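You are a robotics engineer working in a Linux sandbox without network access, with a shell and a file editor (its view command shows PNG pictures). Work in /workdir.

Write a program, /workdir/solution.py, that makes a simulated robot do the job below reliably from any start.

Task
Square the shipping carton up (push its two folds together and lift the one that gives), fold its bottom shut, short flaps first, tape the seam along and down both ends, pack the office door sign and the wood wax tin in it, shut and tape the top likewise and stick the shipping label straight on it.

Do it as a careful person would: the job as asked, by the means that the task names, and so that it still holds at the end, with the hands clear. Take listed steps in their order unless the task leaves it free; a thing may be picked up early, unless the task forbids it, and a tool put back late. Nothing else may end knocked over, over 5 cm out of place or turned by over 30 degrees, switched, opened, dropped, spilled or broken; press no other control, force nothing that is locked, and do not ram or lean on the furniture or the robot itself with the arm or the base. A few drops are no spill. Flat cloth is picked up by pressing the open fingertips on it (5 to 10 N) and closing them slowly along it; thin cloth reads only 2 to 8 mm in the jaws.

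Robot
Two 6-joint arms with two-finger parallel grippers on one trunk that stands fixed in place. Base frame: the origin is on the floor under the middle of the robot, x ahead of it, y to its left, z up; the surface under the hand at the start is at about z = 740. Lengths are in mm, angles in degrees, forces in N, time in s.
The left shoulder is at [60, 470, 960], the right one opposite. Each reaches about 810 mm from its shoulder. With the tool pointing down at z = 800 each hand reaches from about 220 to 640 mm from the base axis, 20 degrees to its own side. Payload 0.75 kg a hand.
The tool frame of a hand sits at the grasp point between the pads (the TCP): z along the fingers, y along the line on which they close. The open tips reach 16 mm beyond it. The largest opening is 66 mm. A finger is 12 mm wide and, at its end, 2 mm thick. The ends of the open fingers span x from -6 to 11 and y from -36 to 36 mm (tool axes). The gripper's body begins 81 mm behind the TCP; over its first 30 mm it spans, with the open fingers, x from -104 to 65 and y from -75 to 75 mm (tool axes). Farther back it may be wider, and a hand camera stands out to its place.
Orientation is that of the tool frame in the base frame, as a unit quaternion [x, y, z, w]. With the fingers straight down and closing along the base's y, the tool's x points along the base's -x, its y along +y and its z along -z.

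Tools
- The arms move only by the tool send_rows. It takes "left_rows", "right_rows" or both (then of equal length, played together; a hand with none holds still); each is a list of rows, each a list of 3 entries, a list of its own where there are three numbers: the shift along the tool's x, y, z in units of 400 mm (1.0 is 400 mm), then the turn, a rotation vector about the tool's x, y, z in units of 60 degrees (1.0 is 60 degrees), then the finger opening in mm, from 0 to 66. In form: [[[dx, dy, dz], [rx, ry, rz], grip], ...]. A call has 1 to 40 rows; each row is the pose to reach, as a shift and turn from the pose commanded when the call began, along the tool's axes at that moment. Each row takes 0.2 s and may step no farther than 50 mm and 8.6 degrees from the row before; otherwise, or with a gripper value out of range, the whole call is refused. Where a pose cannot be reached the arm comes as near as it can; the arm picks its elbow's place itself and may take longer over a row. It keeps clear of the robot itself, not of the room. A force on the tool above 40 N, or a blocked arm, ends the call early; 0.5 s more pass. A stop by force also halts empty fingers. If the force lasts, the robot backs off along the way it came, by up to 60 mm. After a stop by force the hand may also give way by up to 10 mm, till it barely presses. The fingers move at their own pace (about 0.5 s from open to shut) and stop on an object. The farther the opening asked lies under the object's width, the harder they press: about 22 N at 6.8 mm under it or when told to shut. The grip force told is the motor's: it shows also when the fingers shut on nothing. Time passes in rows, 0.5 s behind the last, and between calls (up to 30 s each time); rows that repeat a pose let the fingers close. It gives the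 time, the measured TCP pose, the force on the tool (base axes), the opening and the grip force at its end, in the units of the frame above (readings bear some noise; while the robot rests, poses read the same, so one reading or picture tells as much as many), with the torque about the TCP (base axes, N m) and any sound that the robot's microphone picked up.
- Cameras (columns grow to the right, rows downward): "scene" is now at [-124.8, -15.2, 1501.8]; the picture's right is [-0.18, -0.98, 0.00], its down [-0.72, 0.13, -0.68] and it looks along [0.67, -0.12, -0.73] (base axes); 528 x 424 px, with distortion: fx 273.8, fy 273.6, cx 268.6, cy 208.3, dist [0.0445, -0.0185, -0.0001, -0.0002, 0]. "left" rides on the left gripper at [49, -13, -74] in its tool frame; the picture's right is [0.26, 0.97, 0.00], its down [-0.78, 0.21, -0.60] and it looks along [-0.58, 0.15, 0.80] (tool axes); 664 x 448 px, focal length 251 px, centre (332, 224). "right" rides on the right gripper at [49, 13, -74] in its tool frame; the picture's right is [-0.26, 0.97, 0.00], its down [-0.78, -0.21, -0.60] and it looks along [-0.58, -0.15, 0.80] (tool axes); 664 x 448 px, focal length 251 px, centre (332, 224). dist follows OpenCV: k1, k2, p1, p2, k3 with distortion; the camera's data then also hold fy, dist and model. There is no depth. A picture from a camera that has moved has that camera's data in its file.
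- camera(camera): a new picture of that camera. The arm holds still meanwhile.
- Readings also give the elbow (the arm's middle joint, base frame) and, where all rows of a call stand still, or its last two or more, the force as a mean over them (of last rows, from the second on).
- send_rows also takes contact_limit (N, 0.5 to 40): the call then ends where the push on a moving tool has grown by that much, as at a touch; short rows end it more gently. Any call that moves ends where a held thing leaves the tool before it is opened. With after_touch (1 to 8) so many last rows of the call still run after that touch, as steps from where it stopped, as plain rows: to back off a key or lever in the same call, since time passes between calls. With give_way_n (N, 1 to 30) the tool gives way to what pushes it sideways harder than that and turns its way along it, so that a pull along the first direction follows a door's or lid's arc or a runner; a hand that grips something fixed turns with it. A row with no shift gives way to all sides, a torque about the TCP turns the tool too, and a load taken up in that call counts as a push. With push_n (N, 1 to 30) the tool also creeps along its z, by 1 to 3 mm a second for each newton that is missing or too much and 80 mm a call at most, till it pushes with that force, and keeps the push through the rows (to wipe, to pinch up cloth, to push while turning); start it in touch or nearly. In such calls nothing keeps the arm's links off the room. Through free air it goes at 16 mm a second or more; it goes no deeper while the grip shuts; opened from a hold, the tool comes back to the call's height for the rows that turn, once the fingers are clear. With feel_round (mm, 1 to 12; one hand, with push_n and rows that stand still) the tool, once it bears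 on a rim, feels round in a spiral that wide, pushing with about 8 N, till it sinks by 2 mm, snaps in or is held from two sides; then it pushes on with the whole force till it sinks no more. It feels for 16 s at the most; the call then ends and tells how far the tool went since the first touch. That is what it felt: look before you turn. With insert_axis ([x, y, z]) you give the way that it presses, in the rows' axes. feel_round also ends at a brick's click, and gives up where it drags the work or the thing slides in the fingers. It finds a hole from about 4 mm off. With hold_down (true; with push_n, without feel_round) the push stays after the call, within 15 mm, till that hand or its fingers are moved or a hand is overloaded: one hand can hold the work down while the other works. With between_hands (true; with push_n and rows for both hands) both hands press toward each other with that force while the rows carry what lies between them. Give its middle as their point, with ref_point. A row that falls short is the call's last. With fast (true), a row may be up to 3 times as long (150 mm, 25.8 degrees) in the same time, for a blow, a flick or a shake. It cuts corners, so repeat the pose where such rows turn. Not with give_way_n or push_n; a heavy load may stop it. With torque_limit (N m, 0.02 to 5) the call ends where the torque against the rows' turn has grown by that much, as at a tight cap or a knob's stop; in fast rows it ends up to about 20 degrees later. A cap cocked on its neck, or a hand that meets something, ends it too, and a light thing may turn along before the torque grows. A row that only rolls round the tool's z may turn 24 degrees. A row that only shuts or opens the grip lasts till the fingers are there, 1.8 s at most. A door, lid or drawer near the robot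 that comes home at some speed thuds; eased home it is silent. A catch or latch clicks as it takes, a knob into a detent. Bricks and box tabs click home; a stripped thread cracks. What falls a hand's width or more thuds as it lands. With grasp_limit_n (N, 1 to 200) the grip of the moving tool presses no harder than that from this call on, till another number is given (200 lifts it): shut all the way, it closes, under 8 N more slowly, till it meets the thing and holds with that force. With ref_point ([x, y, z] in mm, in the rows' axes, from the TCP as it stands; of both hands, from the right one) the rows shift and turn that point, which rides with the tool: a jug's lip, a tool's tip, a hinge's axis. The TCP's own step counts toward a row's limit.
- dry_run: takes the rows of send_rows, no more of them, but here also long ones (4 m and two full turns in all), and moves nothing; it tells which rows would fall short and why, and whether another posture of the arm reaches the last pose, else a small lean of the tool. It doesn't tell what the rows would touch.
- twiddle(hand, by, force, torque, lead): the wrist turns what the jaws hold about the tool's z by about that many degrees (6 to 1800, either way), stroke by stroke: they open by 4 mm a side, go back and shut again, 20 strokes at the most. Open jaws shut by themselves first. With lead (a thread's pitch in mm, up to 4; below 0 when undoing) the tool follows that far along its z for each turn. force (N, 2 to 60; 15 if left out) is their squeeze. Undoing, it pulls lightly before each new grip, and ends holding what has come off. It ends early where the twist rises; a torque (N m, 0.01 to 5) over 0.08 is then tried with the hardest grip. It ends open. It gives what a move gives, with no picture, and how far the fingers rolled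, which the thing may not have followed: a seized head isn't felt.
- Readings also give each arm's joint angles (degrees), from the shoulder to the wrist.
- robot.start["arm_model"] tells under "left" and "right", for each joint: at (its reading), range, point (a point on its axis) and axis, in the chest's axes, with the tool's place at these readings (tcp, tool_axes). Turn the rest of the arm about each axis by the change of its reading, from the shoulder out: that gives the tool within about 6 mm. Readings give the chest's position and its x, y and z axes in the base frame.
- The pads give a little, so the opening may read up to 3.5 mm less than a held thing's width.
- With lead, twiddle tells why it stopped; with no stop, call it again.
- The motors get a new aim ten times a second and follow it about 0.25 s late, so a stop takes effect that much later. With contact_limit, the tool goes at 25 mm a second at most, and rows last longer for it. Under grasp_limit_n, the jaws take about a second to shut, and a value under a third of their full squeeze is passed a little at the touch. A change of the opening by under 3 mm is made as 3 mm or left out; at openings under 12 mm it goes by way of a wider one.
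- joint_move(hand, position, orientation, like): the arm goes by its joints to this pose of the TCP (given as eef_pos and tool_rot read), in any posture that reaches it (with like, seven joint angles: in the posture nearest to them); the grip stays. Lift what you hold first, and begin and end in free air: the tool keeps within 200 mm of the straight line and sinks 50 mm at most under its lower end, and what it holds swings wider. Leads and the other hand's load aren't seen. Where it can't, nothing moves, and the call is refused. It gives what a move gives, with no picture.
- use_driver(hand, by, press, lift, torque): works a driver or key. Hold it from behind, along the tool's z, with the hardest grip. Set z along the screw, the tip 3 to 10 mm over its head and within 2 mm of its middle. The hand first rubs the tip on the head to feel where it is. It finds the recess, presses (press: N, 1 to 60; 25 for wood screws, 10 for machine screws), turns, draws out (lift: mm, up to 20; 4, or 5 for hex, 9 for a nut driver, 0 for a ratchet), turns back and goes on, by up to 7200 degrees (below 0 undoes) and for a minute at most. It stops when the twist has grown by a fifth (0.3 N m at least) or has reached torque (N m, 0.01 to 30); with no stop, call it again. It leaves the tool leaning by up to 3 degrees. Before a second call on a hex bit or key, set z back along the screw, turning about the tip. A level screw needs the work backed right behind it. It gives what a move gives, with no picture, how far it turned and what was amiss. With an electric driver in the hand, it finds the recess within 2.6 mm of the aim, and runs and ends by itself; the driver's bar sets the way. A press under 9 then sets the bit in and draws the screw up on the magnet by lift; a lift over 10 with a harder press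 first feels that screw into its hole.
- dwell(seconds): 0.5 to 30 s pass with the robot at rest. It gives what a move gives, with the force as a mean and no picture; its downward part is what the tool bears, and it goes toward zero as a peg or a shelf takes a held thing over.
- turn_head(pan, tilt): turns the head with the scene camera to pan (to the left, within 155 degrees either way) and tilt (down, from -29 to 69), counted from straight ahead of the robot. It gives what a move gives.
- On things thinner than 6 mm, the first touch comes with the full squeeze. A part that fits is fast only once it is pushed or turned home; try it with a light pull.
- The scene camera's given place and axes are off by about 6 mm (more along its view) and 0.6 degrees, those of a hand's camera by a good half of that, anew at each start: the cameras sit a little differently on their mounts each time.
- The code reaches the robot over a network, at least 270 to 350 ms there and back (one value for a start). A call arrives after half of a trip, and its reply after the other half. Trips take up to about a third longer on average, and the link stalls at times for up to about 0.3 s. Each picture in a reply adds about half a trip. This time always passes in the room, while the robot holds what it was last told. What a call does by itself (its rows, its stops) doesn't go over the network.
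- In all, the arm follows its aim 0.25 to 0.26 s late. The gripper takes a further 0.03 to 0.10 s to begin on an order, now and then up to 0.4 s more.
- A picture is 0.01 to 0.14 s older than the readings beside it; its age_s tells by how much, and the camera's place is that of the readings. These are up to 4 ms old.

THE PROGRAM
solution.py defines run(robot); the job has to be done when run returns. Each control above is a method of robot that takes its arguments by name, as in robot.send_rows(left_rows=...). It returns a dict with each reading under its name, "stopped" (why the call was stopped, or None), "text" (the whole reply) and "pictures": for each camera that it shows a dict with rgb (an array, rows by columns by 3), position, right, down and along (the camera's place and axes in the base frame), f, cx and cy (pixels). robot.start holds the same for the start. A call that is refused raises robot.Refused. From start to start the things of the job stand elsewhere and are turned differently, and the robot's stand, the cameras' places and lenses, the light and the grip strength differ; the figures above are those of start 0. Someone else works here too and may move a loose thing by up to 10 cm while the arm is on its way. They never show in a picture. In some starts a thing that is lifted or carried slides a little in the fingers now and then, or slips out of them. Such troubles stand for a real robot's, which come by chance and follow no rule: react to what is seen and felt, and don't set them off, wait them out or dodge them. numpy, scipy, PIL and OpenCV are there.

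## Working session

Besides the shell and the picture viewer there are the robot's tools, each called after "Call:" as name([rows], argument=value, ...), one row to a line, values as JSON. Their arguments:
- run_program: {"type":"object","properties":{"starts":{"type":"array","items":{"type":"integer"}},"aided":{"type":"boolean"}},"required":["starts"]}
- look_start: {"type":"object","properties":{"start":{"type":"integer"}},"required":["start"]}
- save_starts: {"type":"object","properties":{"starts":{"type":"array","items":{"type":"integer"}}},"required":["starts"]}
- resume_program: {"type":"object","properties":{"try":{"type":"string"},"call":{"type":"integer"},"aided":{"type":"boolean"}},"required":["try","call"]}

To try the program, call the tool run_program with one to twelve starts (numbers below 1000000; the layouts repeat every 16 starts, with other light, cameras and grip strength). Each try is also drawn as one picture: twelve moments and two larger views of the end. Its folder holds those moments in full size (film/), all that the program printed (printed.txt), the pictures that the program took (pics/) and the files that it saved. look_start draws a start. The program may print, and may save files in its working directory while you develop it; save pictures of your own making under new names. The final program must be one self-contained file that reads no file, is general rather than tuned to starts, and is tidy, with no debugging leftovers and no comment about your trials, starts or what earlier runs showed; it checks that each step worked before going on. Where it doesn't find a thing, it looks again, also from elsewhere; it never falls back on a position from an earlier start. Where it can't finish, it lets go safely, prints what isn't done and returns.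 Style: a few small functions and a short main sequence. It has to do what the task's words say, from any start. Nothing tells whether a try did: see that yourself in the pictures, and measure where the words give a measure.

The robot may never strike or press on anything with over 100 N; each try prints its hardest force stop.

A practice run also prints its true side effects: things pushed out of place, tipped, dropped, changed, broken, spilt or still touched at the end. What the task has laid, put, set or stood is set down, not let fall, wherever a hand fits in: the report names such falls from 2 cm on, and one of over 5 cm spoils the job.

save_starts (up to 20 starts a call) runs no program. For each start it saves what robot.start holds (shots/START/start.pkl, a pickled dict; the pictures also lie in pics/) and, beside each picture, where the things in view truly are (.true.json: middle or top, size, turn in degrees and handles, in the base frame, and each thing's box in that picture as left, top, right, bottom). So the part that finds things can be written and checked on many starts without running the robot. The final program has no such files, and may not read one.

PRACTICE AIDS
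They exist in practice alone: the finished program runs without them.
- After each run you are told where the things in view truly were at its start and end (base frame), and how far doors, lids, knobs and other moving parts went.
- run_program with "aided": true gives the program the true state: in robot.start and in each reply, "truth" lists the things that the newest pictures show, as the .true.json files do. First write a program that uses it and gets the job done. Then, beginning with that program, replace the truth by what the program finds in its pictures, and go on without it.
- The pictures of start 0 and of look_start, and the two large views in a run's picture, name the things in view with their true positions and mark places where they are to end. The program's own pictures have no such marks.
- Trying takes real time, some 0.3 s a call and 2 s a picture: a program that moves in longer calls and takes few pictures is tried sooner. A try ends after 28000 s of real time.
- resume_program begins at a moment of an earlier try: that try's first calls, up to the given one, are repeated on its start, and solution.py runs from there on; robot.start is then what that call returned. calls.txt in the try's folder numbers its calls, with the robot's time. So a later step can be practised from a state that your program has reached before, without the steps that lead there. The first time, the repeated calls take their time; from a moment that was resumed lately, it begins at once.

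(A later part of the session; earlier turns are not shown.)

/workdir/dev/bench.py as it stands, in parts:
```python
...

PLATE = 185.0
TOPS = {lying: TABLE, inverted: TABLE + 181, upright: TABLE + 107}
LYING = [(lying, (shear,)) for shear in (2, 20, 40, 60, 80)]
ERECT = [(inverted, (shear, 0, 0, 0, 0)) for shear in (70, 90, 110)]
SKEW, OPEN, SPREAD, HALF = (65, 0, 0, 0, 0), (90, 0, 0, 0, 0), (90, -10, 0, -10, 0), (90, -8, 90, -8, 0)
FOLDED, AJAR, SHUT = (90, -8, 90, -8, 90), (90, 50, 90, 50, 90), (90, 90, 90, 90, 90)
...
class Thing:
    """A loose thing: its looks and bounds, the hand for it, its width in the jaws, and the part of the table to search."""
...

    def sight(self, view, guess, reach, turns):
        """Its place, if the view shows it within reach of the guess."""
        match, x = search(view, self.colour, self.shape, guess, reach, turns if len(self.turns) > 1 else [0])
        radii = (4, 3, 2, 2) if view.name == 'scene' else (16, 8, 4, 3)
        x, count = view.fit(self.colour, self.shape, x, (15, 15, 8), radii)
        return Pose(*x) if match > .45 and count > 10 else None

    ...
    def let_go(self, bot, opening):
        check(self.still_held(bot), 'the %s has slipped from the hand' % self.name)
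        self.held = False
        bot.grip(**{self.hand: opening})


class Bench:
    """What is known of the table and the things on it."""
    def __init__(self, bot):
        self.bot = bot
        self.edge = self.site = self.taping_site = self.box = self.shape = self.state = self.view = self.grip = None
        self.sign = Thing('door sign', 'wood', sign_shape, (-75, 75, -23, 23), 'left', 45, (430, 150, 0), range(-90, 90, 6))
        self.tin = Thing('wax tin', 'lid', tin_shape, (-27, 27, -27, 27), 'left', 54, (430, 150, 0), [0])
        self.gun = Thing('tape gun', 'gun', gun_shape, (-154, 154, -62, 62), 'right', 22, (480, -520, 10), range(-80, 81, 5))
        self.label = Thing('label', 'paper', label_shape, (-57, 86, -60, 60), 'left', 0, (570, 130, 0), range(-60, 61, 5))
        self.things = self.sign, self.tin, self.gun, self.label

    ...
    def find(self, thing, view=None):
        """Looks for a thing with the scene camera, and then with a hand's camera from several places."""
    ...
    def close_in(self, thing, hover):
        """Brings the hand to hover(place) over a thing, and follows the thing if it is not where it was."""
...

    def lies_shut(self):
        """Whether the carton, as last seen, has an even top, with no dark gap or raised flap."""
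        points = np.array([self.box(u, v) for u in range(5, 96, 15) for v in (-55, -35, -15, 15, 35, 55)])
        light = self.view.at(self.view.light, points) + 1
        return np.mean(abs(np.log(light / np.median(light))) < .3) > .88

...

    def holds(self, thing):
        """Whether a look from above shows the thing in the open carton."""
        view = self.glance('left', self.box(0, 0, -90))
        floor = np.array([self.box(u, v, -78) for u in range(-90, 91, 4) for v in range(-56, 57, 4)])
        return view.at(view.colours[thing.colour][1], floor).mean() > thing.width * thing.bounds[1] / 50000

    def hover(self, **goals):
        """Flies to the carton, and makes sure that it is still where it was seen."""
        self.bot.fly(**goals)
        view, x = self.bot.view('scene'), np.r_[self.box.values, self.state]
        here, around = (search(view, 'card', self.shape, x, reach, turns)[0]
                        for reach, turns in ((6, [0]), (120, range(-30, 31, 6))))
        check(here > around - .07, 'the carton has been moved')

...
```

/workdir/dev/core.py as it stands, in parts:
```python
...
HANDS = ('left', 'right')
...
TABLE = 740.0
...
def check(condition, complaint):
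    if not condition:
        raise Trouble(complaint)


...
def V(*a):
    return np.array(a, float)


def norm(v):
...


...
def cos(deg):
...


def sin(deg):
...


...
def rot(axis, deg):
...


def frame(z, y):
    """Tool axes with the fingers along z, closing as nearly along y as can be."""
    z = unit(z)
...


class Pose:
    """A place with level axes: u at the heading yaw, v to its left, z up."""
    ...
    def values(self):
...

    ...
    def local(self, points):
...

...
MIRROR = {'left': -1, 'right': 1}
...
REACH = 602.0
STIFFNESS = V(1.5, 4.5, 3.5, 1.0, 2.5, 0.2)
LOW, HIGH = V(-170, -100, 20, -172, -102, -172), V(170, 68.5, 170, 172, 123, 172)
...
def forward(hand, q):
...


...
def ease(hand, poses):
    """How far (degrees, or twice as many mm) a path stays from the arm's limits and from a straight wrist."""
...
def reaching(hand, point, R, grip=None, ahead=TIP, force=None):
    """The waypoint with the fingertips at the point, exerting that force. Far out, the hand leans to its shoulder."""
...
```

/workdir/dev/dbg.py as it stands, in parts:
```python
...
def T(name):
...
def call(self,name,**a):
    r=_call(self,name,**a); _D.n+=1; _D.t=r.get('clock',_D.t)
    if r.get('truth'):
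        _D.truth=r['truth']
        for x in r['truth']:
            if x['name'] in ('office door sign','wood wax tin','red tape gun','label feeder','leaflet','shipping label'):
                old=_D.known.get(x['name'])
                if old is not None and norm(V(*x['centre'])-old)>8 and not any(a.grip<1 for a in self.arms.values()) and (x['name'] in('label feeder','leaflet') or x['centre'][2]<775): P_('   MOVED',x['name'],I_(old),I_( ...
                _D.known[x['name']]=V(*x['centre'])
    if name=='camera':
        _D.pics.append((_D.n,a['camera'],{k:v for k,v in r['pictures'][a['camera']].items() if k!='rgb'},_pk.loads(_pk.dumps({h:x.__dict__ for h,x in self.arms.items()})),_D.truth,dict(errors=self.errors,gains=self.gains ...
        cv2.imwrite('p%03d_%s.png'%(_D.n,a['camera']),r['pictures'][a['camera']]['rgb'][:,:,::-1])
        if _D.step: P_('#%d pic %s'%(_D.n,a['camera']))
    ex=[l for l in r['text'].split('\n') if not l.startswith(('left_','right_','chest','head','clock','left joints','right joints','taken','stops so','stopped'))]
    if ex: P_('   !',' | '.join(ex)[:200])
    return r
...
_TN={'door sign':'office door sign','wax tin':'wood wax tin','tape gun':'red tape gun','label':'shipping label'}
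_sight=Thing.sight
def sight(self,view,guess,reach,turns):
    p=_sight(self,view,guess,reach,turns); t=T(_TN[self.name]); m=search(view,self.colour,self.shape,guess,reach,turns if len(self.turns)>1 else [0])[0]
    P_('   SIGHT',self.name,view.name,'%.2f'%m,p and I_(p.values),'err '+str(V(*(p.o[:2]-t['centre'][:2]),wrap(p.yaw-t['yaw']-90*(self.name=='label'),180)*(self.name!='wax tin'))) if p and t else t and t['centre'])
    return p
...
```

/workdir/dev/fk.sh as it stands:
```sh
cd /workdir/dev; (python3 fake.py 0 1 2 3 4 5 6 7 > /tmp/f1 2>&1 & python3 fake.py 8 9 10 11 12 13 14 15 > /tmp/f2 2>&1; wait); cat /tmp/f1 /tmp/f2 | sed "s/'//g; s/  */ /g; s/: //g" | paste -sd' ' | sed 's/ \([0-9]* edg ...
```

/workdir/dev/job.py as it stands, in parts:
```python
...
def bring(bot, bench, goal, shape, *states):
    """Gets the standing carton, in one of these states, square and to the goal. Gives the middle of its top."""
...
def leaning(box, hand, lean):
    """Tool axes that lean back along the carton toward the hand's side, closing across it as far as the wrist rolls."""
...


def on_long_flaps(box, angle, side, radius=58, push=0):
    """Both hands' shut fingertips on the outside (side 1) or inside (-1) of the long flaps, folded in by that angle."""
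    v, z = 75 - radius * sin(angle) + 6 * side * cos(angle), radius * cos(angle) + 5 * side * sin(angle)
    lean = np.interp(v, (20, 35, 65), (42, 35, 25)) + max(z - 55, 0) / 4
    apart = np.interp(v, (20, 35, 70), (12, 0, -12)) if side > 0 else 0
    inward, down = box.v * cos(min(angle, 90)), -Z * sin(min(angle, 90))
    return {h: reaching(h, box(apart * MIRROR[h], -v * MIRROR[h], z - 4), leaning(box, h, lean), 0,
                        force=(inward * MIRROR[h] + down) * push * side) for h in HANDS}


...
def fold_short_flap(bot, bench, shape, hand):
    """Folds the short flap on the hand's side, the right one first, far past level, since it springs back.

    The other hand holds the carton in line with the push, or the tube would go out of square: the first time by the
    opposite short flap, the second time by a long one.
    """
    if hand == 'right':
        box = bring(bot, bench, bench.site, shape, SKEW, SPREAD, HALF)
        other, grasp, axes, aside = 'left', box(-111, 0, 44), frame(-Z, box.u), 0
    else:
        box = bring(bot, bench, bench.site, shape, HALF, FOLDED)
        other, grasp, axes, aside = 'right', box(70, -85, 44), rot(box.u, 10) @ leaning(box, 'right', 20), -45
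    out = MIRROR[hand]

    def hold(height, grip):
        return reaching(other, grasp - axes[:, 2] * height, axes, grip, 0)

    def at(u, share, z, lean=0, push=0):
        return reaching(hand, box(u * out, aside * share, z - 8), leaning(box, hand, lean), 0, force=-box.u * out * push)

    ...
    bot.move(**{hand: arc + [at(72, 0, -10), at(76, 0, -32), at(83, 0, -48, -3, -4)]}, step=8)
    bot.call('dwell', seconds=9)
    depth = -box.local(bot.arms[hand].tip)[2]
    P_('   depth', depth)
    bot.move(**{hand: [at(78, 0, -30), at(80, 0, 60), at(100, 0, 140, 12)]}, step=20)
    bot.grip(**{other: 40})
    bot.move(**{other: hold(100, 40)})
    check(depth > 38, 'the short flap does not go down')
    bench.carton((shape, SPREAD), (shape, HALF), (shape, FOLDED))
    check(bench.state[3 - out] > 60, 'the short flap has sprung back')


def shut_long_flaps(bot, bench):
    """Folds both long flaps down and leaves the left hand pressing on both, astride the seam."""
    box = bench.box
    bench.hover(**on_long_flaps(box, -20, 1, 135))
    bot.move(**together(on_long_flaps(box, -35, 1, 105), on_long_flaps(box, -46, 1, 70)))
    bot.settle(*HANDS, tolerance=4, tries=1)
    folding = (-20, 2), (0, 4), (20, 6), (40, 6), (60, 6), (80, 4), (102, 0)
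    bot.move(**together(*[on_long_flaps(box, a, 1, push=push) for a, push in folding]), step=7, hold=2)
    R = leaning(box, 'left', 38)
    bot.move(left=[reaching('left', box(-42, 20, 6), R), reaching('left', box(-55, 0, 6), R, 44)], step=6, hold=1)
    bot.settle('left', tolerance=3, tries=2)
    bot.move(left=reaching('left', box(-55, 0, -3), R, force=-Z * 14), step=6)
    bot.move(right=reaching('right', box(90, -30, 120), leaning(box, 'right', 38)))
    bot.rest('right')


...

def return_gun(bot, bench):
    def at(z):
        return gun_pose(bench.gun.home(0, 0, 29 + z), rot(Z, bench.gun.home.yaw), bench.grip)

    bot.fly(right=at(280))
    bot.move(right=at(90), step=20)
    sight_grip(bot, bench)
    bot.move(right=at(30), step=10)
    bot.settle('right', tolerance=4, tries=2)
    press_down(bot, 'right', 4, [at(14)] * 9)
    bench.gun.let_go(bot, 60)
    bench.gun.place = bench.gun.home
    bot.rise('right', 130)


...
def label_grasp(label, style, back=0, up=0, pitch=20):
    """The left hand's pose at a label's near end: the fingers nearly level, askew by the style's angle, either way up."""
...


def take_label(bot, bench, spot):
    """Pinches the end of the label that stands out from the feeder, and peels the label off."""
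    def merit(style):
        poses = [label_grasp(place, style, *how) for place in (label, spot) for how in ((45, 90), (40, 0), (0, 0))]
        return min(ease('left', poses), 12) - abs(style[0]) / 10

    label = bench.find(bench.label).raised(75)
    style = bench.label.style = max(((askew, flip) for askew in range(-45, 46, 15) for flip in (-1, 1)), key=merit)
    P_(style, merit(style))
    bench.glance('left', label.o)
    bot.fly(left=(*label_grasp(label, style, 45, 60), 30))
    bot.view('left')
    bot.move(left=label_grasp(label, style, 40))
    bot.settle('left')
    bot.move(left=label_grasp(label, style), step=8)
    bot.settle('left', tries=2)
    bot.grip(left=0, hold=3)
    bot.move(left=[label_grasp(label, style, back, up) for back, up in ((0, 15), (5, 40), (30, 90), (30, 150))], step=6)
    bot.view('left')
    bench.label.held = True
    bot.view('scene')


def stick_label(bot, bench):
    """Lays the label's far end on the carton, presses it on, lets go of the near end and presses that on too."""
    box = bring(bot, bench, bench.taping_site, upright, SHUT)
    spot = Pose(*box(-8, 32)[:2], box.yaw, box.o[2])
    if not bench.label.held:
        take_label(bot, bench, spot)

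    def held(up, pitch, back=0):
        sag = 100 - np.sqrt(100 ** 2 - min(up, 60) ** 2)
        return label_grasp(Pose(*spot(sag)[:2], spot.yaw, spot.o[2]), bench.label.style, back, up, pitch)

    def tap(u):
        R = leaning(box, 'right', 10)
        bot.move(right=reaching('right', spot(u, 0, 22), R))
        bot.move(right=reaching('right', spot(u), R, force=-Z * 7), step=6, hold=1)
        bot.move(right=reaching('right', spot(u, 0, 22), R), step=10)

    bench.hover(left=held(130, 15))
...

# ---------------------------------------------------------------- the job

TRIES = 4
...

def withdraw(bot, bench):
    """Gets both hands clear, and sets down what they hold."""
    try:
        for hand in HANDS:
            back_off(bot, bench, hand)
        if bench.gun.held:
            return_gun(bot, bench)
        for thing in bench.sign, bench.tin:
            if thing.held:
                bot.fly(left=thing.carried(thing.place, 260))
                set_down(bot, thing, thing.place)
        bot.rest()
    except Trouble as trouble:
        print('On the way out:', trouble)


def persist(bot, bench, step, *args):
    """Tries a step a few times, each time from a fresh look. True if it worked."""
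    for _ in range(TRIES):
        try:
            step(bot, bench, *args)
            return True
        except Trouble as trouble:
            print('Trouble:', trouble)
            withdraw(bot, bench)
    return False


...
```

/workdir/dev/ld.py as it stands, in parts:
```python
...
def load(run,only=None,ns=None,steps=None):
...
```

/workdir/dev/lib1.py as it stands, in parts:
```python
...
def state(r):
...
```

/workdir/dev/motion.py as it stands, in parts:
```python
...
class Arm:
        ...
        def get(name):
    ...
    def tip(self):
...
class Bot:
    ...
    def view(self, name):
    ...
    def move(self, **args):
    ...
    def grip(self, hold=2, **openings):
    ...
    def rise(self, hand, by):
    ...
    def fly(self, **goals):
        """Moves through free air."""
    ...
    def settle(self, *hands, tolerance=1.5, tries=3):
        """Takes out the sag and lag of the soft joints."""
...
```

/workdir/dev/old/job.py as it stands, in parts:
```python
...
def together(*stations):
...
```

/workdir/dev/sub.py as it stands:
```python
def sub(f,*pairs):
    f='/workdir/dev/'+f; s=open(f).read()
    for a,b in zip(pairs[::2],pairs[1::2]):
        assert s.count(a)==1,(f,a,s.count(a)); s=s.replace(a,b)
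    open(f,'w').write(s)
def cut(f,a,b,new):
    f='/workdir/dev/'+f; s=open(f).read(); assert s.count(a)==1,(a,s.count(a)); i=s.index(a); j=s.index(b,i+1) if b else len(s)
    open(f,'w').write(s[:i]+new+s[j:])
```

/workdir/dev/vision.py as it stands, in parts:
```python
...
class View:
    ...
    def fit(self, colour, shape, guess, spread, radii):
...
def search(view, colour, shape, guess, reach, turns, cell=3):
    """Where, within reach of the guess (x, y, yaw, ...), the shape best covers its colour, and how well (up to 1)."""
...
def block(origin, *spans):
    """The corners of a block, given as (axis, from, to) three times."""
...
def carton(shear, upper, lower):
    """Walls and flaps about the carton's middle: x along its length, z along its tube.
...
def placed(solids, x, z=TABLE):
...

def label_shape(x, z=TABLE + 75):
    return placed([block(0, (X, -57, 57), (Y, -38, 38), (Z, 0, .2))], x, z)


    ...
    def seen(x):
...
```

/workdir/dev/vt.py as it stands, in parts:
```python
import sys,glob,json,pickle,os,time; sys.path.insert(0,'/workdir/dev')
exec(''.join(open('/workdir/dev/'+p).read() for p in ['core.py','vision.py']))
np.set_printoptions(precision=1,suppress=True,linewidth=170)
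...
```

```bash
cd /workdir/dev; cat > a.py <<'E'
from sub import sub,cut
sub('vision.py','''def label_shape(x, z=TABLE + 75):
    return placed([block(0, (X, -57, 57), (Y, -38, 38), (Z, 0, .2))], x, z)
''','''def label_shape(z, slope=0, ends=(-57, 57)):
    """The shape of the label at a height: flat, or the stretch of it that slopes down from the fingertips."""
    return lambda x: placed([block(0, (X * cos(slope) - Z * sin(slope), *ends), (Y, -38, 38), (Z, 0, .2))], x, z)
''')
sub('bench.py',"Thing('label', 'paper', label_shape, (-57, 86, -60, 60), 'left', 0, (570, 130, 0), range(-60, 61, 5))","Thing('label', 'paper', label_shape(FEEDER), (-57, 86, -60, 60), 'left', 0, (570, 130, 0),\n                           range(-60, 61, 5))",
"PLATE = 185.0\n","PLATE = 185.0\nFEEDER = TABLE + 75\n",
'''    def sight(self, view, guess, reach, turns):
        """Its place, if the view shows it within reach of the guess."""
        match, x = search(view, self.colour, self.shape, guess,''','''    def sight(self, view, guess, reach, turns, shape=None):
        """Its place, if the view shows it within reach of the guess."""
        shape = shape or self.shape
        match, x = search(view, self.colour, shape, guess,''',
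"view.fit(self.colour, self.shape, x, (15, 15, 8), radii)","view.fit(self.colour, shape, x, (15, 15, 8), radii)",
'''    def lies_shut(self):''','''    def lies_folded(self, hand):
        """Whether the short flap on that side lay level when the carton was last seen.

        The far one is then brighter than the gap before it. The near one is lit like the far one, not like its wall.
        """
        def light(us, z):
            points = np.array([self.box(u, v, z) for u in us for v in range(-20, 51, 10)])
            return np.log(np.median(self.view.at(self.view.light, points)) + 1)

        far, gap, near, wall = light((55, 70, 85), 0), light((15, 22), 0), light((-95, -80, -65), 0), light([-114], -25)
        return far - gap > .55 if hand == 'right' else abs(near - far) < abs(near - wall) + .05

    def lies_shut(self):''',
'''    def holds(self, thing):''','''    def labelled(self):
        """The label's place, if it lay on the carton when that was last seen."""
        top = self.box.o[2]
        place = self.label.sight(self.view, self.box.values, 70, range(-30, 31, 5), label_shape(top))
        return place and place.at(top)

    def holds(self, thing):''')
sub('dbg.py',"def sight(self,view,guess,reach,turns):\n    p=_sight(self,view,guess,reach,turns); t=T(_TN[self.name]); m=search(view,self.colour,self.shape,","def sight(self,view,guess,reach,turns,shape=None):\n    p=_sight(self,view,guess,reach,turns,shape); t=T(_TN[self.name]); m=search(view,self.colour,shape or self.shape,")
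sub('job.py','''    inward, down = box.v * cos(min(angle, 90)), -Z * sin(min(angle, 90))
    return {h: reaching(h, box(apart * MIRROR[h], -v * MIRROR[h], z - 4), leaning(box, h, lean), 0,
                        force=(inward * MIRROR[h] + down) * push * side) for h in HANDS}''','''    inward, down = push * cos(min(angle, 90)) + FRICTION * (push > 0), push * sin(min(angle, 90))
    return {h: reaching(h, box(apart * MIRROR[h], -v * MIRROR[h], z - 4), leaning(box, h, lean), 0,
                        force=(box.v * MIRROR[h] * inward - Z * down) * side) for h in HANDS}''',
"(80, 4), (102, 0)\n    bot.move(**together(*[on_long_flaps(box, a, 1, push=push) for a, push in folding]), step=7, hold=2)\n",
"(80, 4), (102, 1)\n    bot.move(**together(*[on_long_flaps(box, a, 1, push=push) for a, push in folding]), step=7, hold=2)\n    check(all(norm(box.local(arm.tip)[1:]) < 52 for arm in bot.arms.values()), 'a long flap does not go down')\n",
"on_long_flaps(box, -46, 1, 70)))\n    bot.settle(*HANDS, tolerance=4, tries=1)","on_long_flaps(box, -46, 1, 70)))\n    bot.settle(*HANDS, tolerance=5)",
"other, grasp, axes, aside = 'left', box(-111, 0, 44), frame(-Z, box.u), 0","other, grasp, axes, lane = 'left', box(-111, 0, 44), frame(-Z, box.u), (-3, 0)",
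"other, grasp, axes, aside = 'right', box(70, -85, 44), rot(box.u, 10) @ leaning(box, 'right', 20), -45","other, grasp, axes, lane = 'right', box(70, -85, 44), rot(box.u, 10) @ leaning(box, 'right', 20), (-5, -45)",
'''        return reaching(hand, box(u * out, aside * share, z - 8), leaning(box, hand, lean), 0, force=-box.u * out * push)''',
'''        tip = box(u * out, np.interp(share, (0, 1), lane), z - 8)
        return reaching(hand, tip, leaning(box, hand, lean), 0, force=-box.u * out * push)''',
'''    bench.carton((shape, SPREAD), (shape, HALF), (shape, FOLDED))
    check(bench.state[3 - out] > 60, 'the short flap has sprung back')''','''    bench.carton((shape, HALF), (shape, FOLDED))
    check(bench.lies_folded(hand), 'the short flap has sprung back')''')
sub('core.py',"STIFFNESS = ","FRICTION = 2.5\nSTIFFNESS = ")
cut('job.py',"def take_label(bot, bench, spot):","# ---------------------------------------------------------------- the job",'''def take_label(bot, bench, spot):
    """Pinches the end of the label that stands out from the feeder, and peels the label off."""
    def merit(style):
        poses = [label_grasp(place, style, *how) for place in (label.place.at(FEEDER), spot) for how in ((45, 90), (0, 0))]
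        return min(ease('left', poses), 12) - abs(style[0]) / 10

    def at(place, *how):
        return label_grasp(place.at(FEEDER), label.style, *how)

    label = bench.label
    bench.find(label)
    label.style = max(((askew, flip) for askew in range(-45, 46, 15) for flip in (-1, 1)), key=merit)
    place = bench.close_in(label, lambda place: (*at(place, 45, 90), 30))
    bot.move(left=at(place, 40))
    bot.settle('left')
    bot.move(left=at(place), step=8)
    bot.settle('left', tries=2)
    bot.grip(left=0, hold=3)
    label.held = True
    bot.move(left=[at(place, back, up) for back, up in ((0, 15), (5, 40), (30, 90), (30, 150))], step=6)


def label_twist(bot, bench, spot):
    """Sees the label hang from the fingers, and tells how far it has turned in them."""
    x, y, z = bot.left.tip
    place = bench.label.sight(bot.view('scene'), V(x, y, spot.yaw), 30, range(-20, 21, 4), label_shape(z + 2, 30, (25, 94)))
    bench.label.held = bool(place)
    check(place, 'the label is not in the hand')
    return place.yaw - spot.yaw if abs(place.yaw - spot.yaw) > 3 else 0


def press_label(bot, place, stations):
    """Presses the label on at these stations along it, and stays on the last."""
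    def at(u, z, push=0):
        return reaching('right', place(u, 0, z), leaning(place, 'right', 10), 0, force=-Z * push)

    bot.fly(right=at(stations[0], 80))
    bot.move(right=at(stations[0], 26))
    bot.move(right=[pose for u in stations for pose in [at(u, 26)] + [at(u, 0, 5)] * 2 + [at(u, 26)]][:-1], step=8)


def lay_label(bot, bench):
    """Lays the label's far end on the carton, and holds it there while the left hand draws its finger off the glue."""
    label = bench.label
    box = bench.box if label.held else bring(bot, bench, bench.taping_site, upright, SHUT)
    spot, twist = Pose(*box(0, 33)[:2], box.yaw, box.o[2]), 0
    if not label.held:
        take_label(bot, bench, spot)

    def held(up, pitch, back=0):
        sag = 100 - np.sqrt(100 ** 2 - min(up, 60) ** 2)
        p, R = label_grasp(Pose(*spot(sag)[:2], spot.yaw, spot.o[2]), label.style, back, up, pitch)
        return p, rot(Z, -twist) @ R

    bench.hover(left=held(130, 15))
    bot.move(left=held(75, 15))
    bot.settle('left', tolerance=3)
    twist = label_twist(bot, bench, spot)
    bot.move(left=held(75, 15))
    label.held = False
    bot.move(left=[held(45, 15), held(25, 20), held(0, 26)], step=6)
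    press_label(bot, spot, (45, 20, 0))
    bot.grip(left=12)
    bot.move(left=[held(5, 26, 35), held(70, 26, 90)], step=6)
    bot.rise('right', 100)


def stick_label(bot, bench):
    bench.carton((upright, SHUT))
    if not bench.labelled():
        lay_label(bot, bench)
        bench.carton((upright, SHUT))
    place = bench.labelled()
    check(place, 'the label is not on the carton')
    press_label(bot, place, (48, 0, -25, -48))
    bot.rise('right', 100)
    bench.carton((upright, SHUT))
    place = bench.labelled()
    check(place and place.near(bench.box, 70, 5), 'the label is not straight on the carton')


''')
from ld import *
for run,ns in (('080_start8',(565,570,546,595)),('080_start15',(504,509,485,534))):
    vs=load(run,ns=ns); b=Bench(None)
    for n in ns:
        v=[v for v in vs if v.n==n][0]
        if n in ns[:2]:
            a=v.arms['left']; p,R=forward('left',a['q']+a['offsets']); tip=p+a['base']+16*R[:,2]; yaw=v.box.yaw
        t=v.th.get('shipping label'); sh=label_shape(tip[2]+2,30,(25,94)); g=V(*tip[:2],yaw+7)
        p=b.label.sight(v,g,30,range(-20,21,4),sh); b.view=v; b.box=v.box; l=b.labelled()
        print(n,search(v,'paper',sh,g,30,range(-20,21,4))[0],p and p.values-V(*tip[:2],t['yaw']+90), l and l.values)
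E
python3 a.py; sed -n 1,60p fake.py
```

```text
565 0.7397111654281616 [ 8.7  2.8 -3.7] None
570 0.6484149098396301 [13.1  3.1 -5.9] None
546 0.2532637119293213 None None
595 0.2532637119293213 None [286.8 -63.3   4.9]
504 0.5794692635536194 [ 5.9 -0.1 -0. ] None
509 0.6076869368553162 [ 8.5  1.6 -3. ] [408.7 -87.6 -67.5]
485 0.24015246331691742 None None
534 0.24015246331691742 None [305.4 -33.8 -32.6]
# offline check of reach, joint margins and row limits over the 16 layouts, with perfect perception
import sys,glob,json,traceback,collections
exec(''.join(open('/workdir/dev/'+p).read() for p in open('/workdir/dev/parts.txt').read().split()))
np.set_printoptions(precision=1,suppress=True,linewidth=170)
DB=json.load(open('/workdir/dev/layouts.json'))
def truths(d):
    th={}
    for f in glob.glob(d+'/pics/000*.true.json'):
        for x in json.load(open(f))['things']: th[x['name']]=x
    return th
def where(): return next((f.name for f in traceback.extract_stack()[::-1] if f.name not in('where','reply','rise','send_rows','joint_move','call','play','push_on','move','fly','hover','rest','grip','settle','go','take','let_go','resync','close_in','<lambda>')),'')
def why(h,p,R):
    q=inverse(h,p,R,1); o=[(spare_reach(h,p,R)/2,'reach'),(q[4]-8,'straight')]+[(q[k]-LOW[k],'q%d-'%k) for k in range(6)]+[(HIGH[k]-q[k],'q%d+'%k) for k in range(6)]
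    v,n=min(o); return v,n+'@%d'%p[2]
class Fake:
    class Refused(Exception): pass
    def __init__(s):
        s.pose={h:REST[h] for h in HANDS}; s.w=dict(left=66,right=66); s.worst=collections.defaultdict(lambda:(99,'')); s.t=0; s.start=s.reply()
    def reply(s,stopped=None):
        r=dict(stopped=stopped,text=''); s.t+=.85
        for h in HANDS:
            p,R=s.pose[h]; r.update({h+'_eef_pos':p,h+'_tool_rot':Rotation.from_matrix(R).as_quat(),h+'_joint angles':np.insert(inverse(h,p,R,1),2,0),h+'_force':[0,0,0],h+'_width':max(s.w[h],3)})
        return r
    def send_rows(s,**a):
        s.t+=.2*len(a.get('left_rows') or a['right_rows'])
        for h in HANDS:
            if h+'_rows' in a:
                p,R=s.pose[h]; last=np.zeros(3),np.zeros(3); P=[(p,R)]
                for d,r,g in a[h+'_rows']:
                    d,r=V(*d)*400,V(*r)*60
                    if norm(d-last[0])>50 or max(norm(r-last[1]),norm(turn_of(turn_by(last[1]).T@turn_by(r))))>8.6: print('   ROW',where(),h,norm(d-last[0]),norm(r-last[1]))
                    last=d,r; P.append((p+R@d,R@turn_by(r))); s.w[h]=g
                    if 'contact_limit' in a and (P[-1][0]+TIP*P[-1][1][:,2])[2]<744: P[-1]=(P[-1][0]+Z*(744-(P[-1][0]+TIP*P[-1][1][:,2])[2]),P[-1][1]); s.pose[h]=P[-1]; return s.reply('touch')
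                s.pose[h]=P[-1]; k=where()+':'+h[0]; s.worst[k]=min(s.worst[k],min(why(h,*p) for p in P[1:]),(ease(h,P[1:])+.01,'flip'))
        return s.reply()
    def joint_move(s,hand,position,orientation,like): s.pose[hand]=V(*position),Rotation.from_quat(orientation).as_matrix(); return s.reply()
    def dry_run(s,**a): return dict(text='')
    def dwell(s,seconds): s.t+=seconds; return s.reply()
Bot.view=lambda s,n:None
def take(s,bot): bot.grip(**{s.hand:0}); s.held=True
Thing.take=take; Thing.still_held=lambda s,b:s.held
Bench.find=lambda s,t,v=None:(v is None and t is not s.gun and s.bot.rest(),t.place)[1]
Bench.close_in=lambda s,t,hover:(s.bot.fly(**{t.hand:hover(t.place)}),t.place)[1]
Bench.hover=lambda s,**g:s.bot.fly(**g)
Bench.carton=lambda s,*a,clear=True,**k:(clear and s.bot.rest(),s.box)[1]
Bench.free_spot=lambda s,t:Pose(400 if t is s.sign else 300,340 if t is s.tin else 290,0)
P_=lambda *a:None; sight_grip=lambda *a:None; look=lambda *a:None
def after(name,f):
    g=globals()[name]
    def h(bot,bench,*a): b=bench.box; g(bot,bench,*a); bench.box=b; f(bench,*a)
    globals()[name]=h
def setb(b,shape,state,p=None): b.shape,b.state,b.box=shape,V(*state),(p or b.box).at(TOPS[shape])
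after("drag",lambda b,g:setb(b,lying,[2],g))
after('square_up',lambda b:setb(b,lying,[65]))
after('stand_up',lambda b:setb(b,inverted,(65,0,0,0,0),b.site))
after('carry',lambda b,g,*a:setb(b,b.shape,OPEN,g))
after('fold_short_flap',lambda b,*a:setb(b,b.shape,FOLDED))
after('lay_tape',lambda b,*a:setb(b,b.shape,SHUT))
after('swivel',lambda b,g:setb(b,b.shape,b.state,g))
after('roll_over',lambda b,g:setb(b,upright,OPEN,g))
```

```bash
cd /workdir/dev; cat > a.py <<'E'
from ld import *
for ends in ((5,94),(15,94),(10,90)):
 for run,ns in (('080_start8',(565,570)),('080_start15',(504,509))):
    for v in load(run,ns=ns):
        a=v.arms['left']; p,R=forward('left',a['q']+a['offsets']); tip=p+a['base']+16*R[:,2]; yaw=v.box.yaw
        t=v.th.get('shipping label'); sh=label_shape(tip[2]+2,30,ends); o=[]
        for d,dx,dy in ((0,0,0),(12,0,0),(-12,0,0),(0,8,8),(0,-8,-8),(0,8,-8)):
            x,c=v.fit('paper',sh,V(tip[0]+dx,tip[1]+dy,yaw+d),(10,10,20),(8,6,4,3,2)); o.append('%.1f/%d'%(x[2]-t['yaw']-90,c))
        print(ends,v.n,*o)
E
python3 a.py
```

```text
(5, 94) 565 -2.5/22 -2.0/22 -3.1/22 -4.2/23 -0.2/18 -2.8/22
(5, 94) 570 -0.9/20 0.0/20 -1.9/20 -2.6/20 1.6/16 -0.8/20
(5, 94) 504 -0.6/21 -0.1/21 -1.2/21 -2.2/20 1.8/19 -0.2/20
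(5, 94) 509 -0.4/19 0.2/20 -1.0/19 -1.7/19 1.1/19 -0.1/20
(15, 94) 565 -2.1/23 -0.9/22 -2.8/23 -4.2/24 0.2/22 -1.2/22
(15, 94) 570 -1.4/20 -0.5/20 -2.3/19 -3.9/21 1.2/16 -0.8/20
(15, 94) 504 -0.4/20 0.3/19 -1.3/21 -2.4/21 1.4/19 0.1/19
(15, 94) 509 -0.8/18 -0.1/18 -1.4/18 -2.2/19 1.3/20 -0.4/18
(10, 90) 565 -2.1/24 -1.7/24 -3.1/25 -4.1/23 0.0/23 -1.6/23
(10, 90) 570 -1.7/18 -0.8/19 -2.6/19 -3.8/20 0.8/17 -1.4/19
(10, 90) 504 -0.7/21 -0.1/21 -1.4/21 -2.2/21 1.1/20 -0.7/21
(10, 90) 509 -1.0/17 -0.3/17 -1.5/20 -2.3/19 0.8/18 -0.8/18
```

```bash
cd /workdir/dev; cat > a.py <<'E'
from sub import sub,cut
cut('job.py',"    x, y, z = bot.left.tip\n","def press_label",'''    x, y, z = bot.left.tip
    seen, count = bot.view('scene').fit('paper', label_shape(z + 2, 30, (5, 94)), V(x, y, spot.yaw), (15, 15, 20), (8, 6, 4, 3, 2))
    bench.label.held = count > 6
    check(bench.label.held, 'the label is not in the hand')
    return seen[2] - spot.yaw if abs(seen[2] - spot.yaw) > 4 else 0


def return_label(bot, bench):
    def at(*how):
        return label_grasp(bench.label.place.at(FEEDER), bench.label.style, *how)

    bot.fly(left=at(0, 130))
    bot.move(left=at(0, 4), step=8)
    bench.label.let_go(bot, 20)
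    bot.move(left=[at(45, 4), at(60, 130)], step=8)


''')
sub('job.py','''def withdraw(bot, bench):
    """Gets both hands clear, and sets down what they hold."""''','''def withdraw(bot, bench, for_good):
    """Gets both hands clear, and sets down what they hold. The label stays in the hand for another try."""''',
'''            return_gun(bot, bench)
        for thing in''','''            return_gun(bot, bench)
        if bench.label.held and for_good:
            return_label(bot, bench)
        for thing in''',
"    for _ in range(TRIES):\n        try:\n            step(","    for attempt in range(1, TRIES + 1):\n        try:\n            step(",
"            withdraw(bot, bench)\n","            withdraw(bot, bench, attempt == TRIES)\n")
E
python3 a.py; sed -n 61,100p fake.py
```

```text
Bench.holds=lambda s,t:(s.glance("left",s.box(0,0,-90)),True)[1]; Thing.sight=lambda s,*a:s.place; Bench.taped=lambda s:float(s.state[1]==90); Bench.lies_shut=lambda s:True
_ck=check
def check(c,m): _ck(c or m in('the tape does not take','the short flap has sprung back'),m)
_sl=bring
def bring(bot,b,goal,shape,*st): b.box=b.box.at(TOPS[shape]); return _sl(bot,b,goal,shape,*st)
_to=turn_over
def turn_over(bot,b): _to(bot,b); b.box=b.box.at(TOPS[upright])
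tot=collections.defaultdict(list)
for s in [int(x) for x in sys.argv[1:]] or range(16):
    f=Fake(); bot=Bot(f); b=Bench(bot); b.edge,L=DB[s]; far=max(b.edge-265,0); b.site, b.taping_site = Pose(340 + far, -90, -35), Pose(340 + far, -130 - .6 * far, -41 - .11 * far)
    for t,x in zip(b.things,L): t.place=Pose(*x)
    setb(b,lying,[2],Pose(*L[4]))
    print(s,'edge',b.edge)
    for name,step,*args in plan(b)[2:]:
        try: step(bot,b,*args)
        except Trouble as t: print('   TROUBLE',name,t)
    print('   %.0fs'%f.t,' '.join('%s=%d(%s)'%(k,round(v[0]),v[1]) for k,v in f.worst.items() if v[0]<4))
```

```bash
cd /workdir/dev; cat > a.py <<'E'
from sub import sub,cut
sub('fake.py',"Bench.lies_shut=lambda s:True","Bench.lies_shut=lambda s:True; Bench.lies_folded=lambda s,h:True; Bench.labelled=lambda s:s.label.style and Pose(*s.box(0,33)[:2],s.box.yaw,s.box.o[2]); label_twist=lambda *a:0")
E
python3 a.py; sh fk.sh | cut -c1-250; cd ..; python3 dev/mk.py 99
```

```text
0 edge 236.0  1160s set_down:l=3(straight@757)
1 edge 244.0  1148s set_down:l=3(straight@757)
2 edge 226.0  1163s set_down:l=3(straight@757)
3 edge 274.0  1165s pick_up:l=4(q1+@761) set_down:l=3(straight@758)
4 edge 236.0  1150s set_down:l=3(straight@757)
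5 edge 272.0  1164s set_down:l=3(straight@757)
6 edge 320.0  1168s pick_up:l=4(q1+@760) set_down:l=3(straight@757) bring:r=3(q4+@1095) spread_flaps:r=0(q4+@1096)
7 edge 234.0  1154s set_down:l=3(straight@757)
8 edge 288.0  1143s set_down:l=3(straight@757) take_gun:r=4(straight@792)
9 edge 226.0  1153s set_down:l=3(straight@757)
10 edge 298.0  1159s set_down:l=3(straight@758) spread_flaps:r=3(q4+@1096)
11 edge 230.0  1123s 
12 edge 232.0  1149s set_down:l=3(straight@758)
13 edge 328.0  1157s set_down:l=3(straight@757) bring:r=2(q4+@1095) spread_flaps:r=-2(q4+@1096) hold_aside:l=3(q1+@812)
14 edge 222.0  1156s set_down:l=3(straight@758)
15 edge 224.0  1151s set_down:l=3(straight@757)
```

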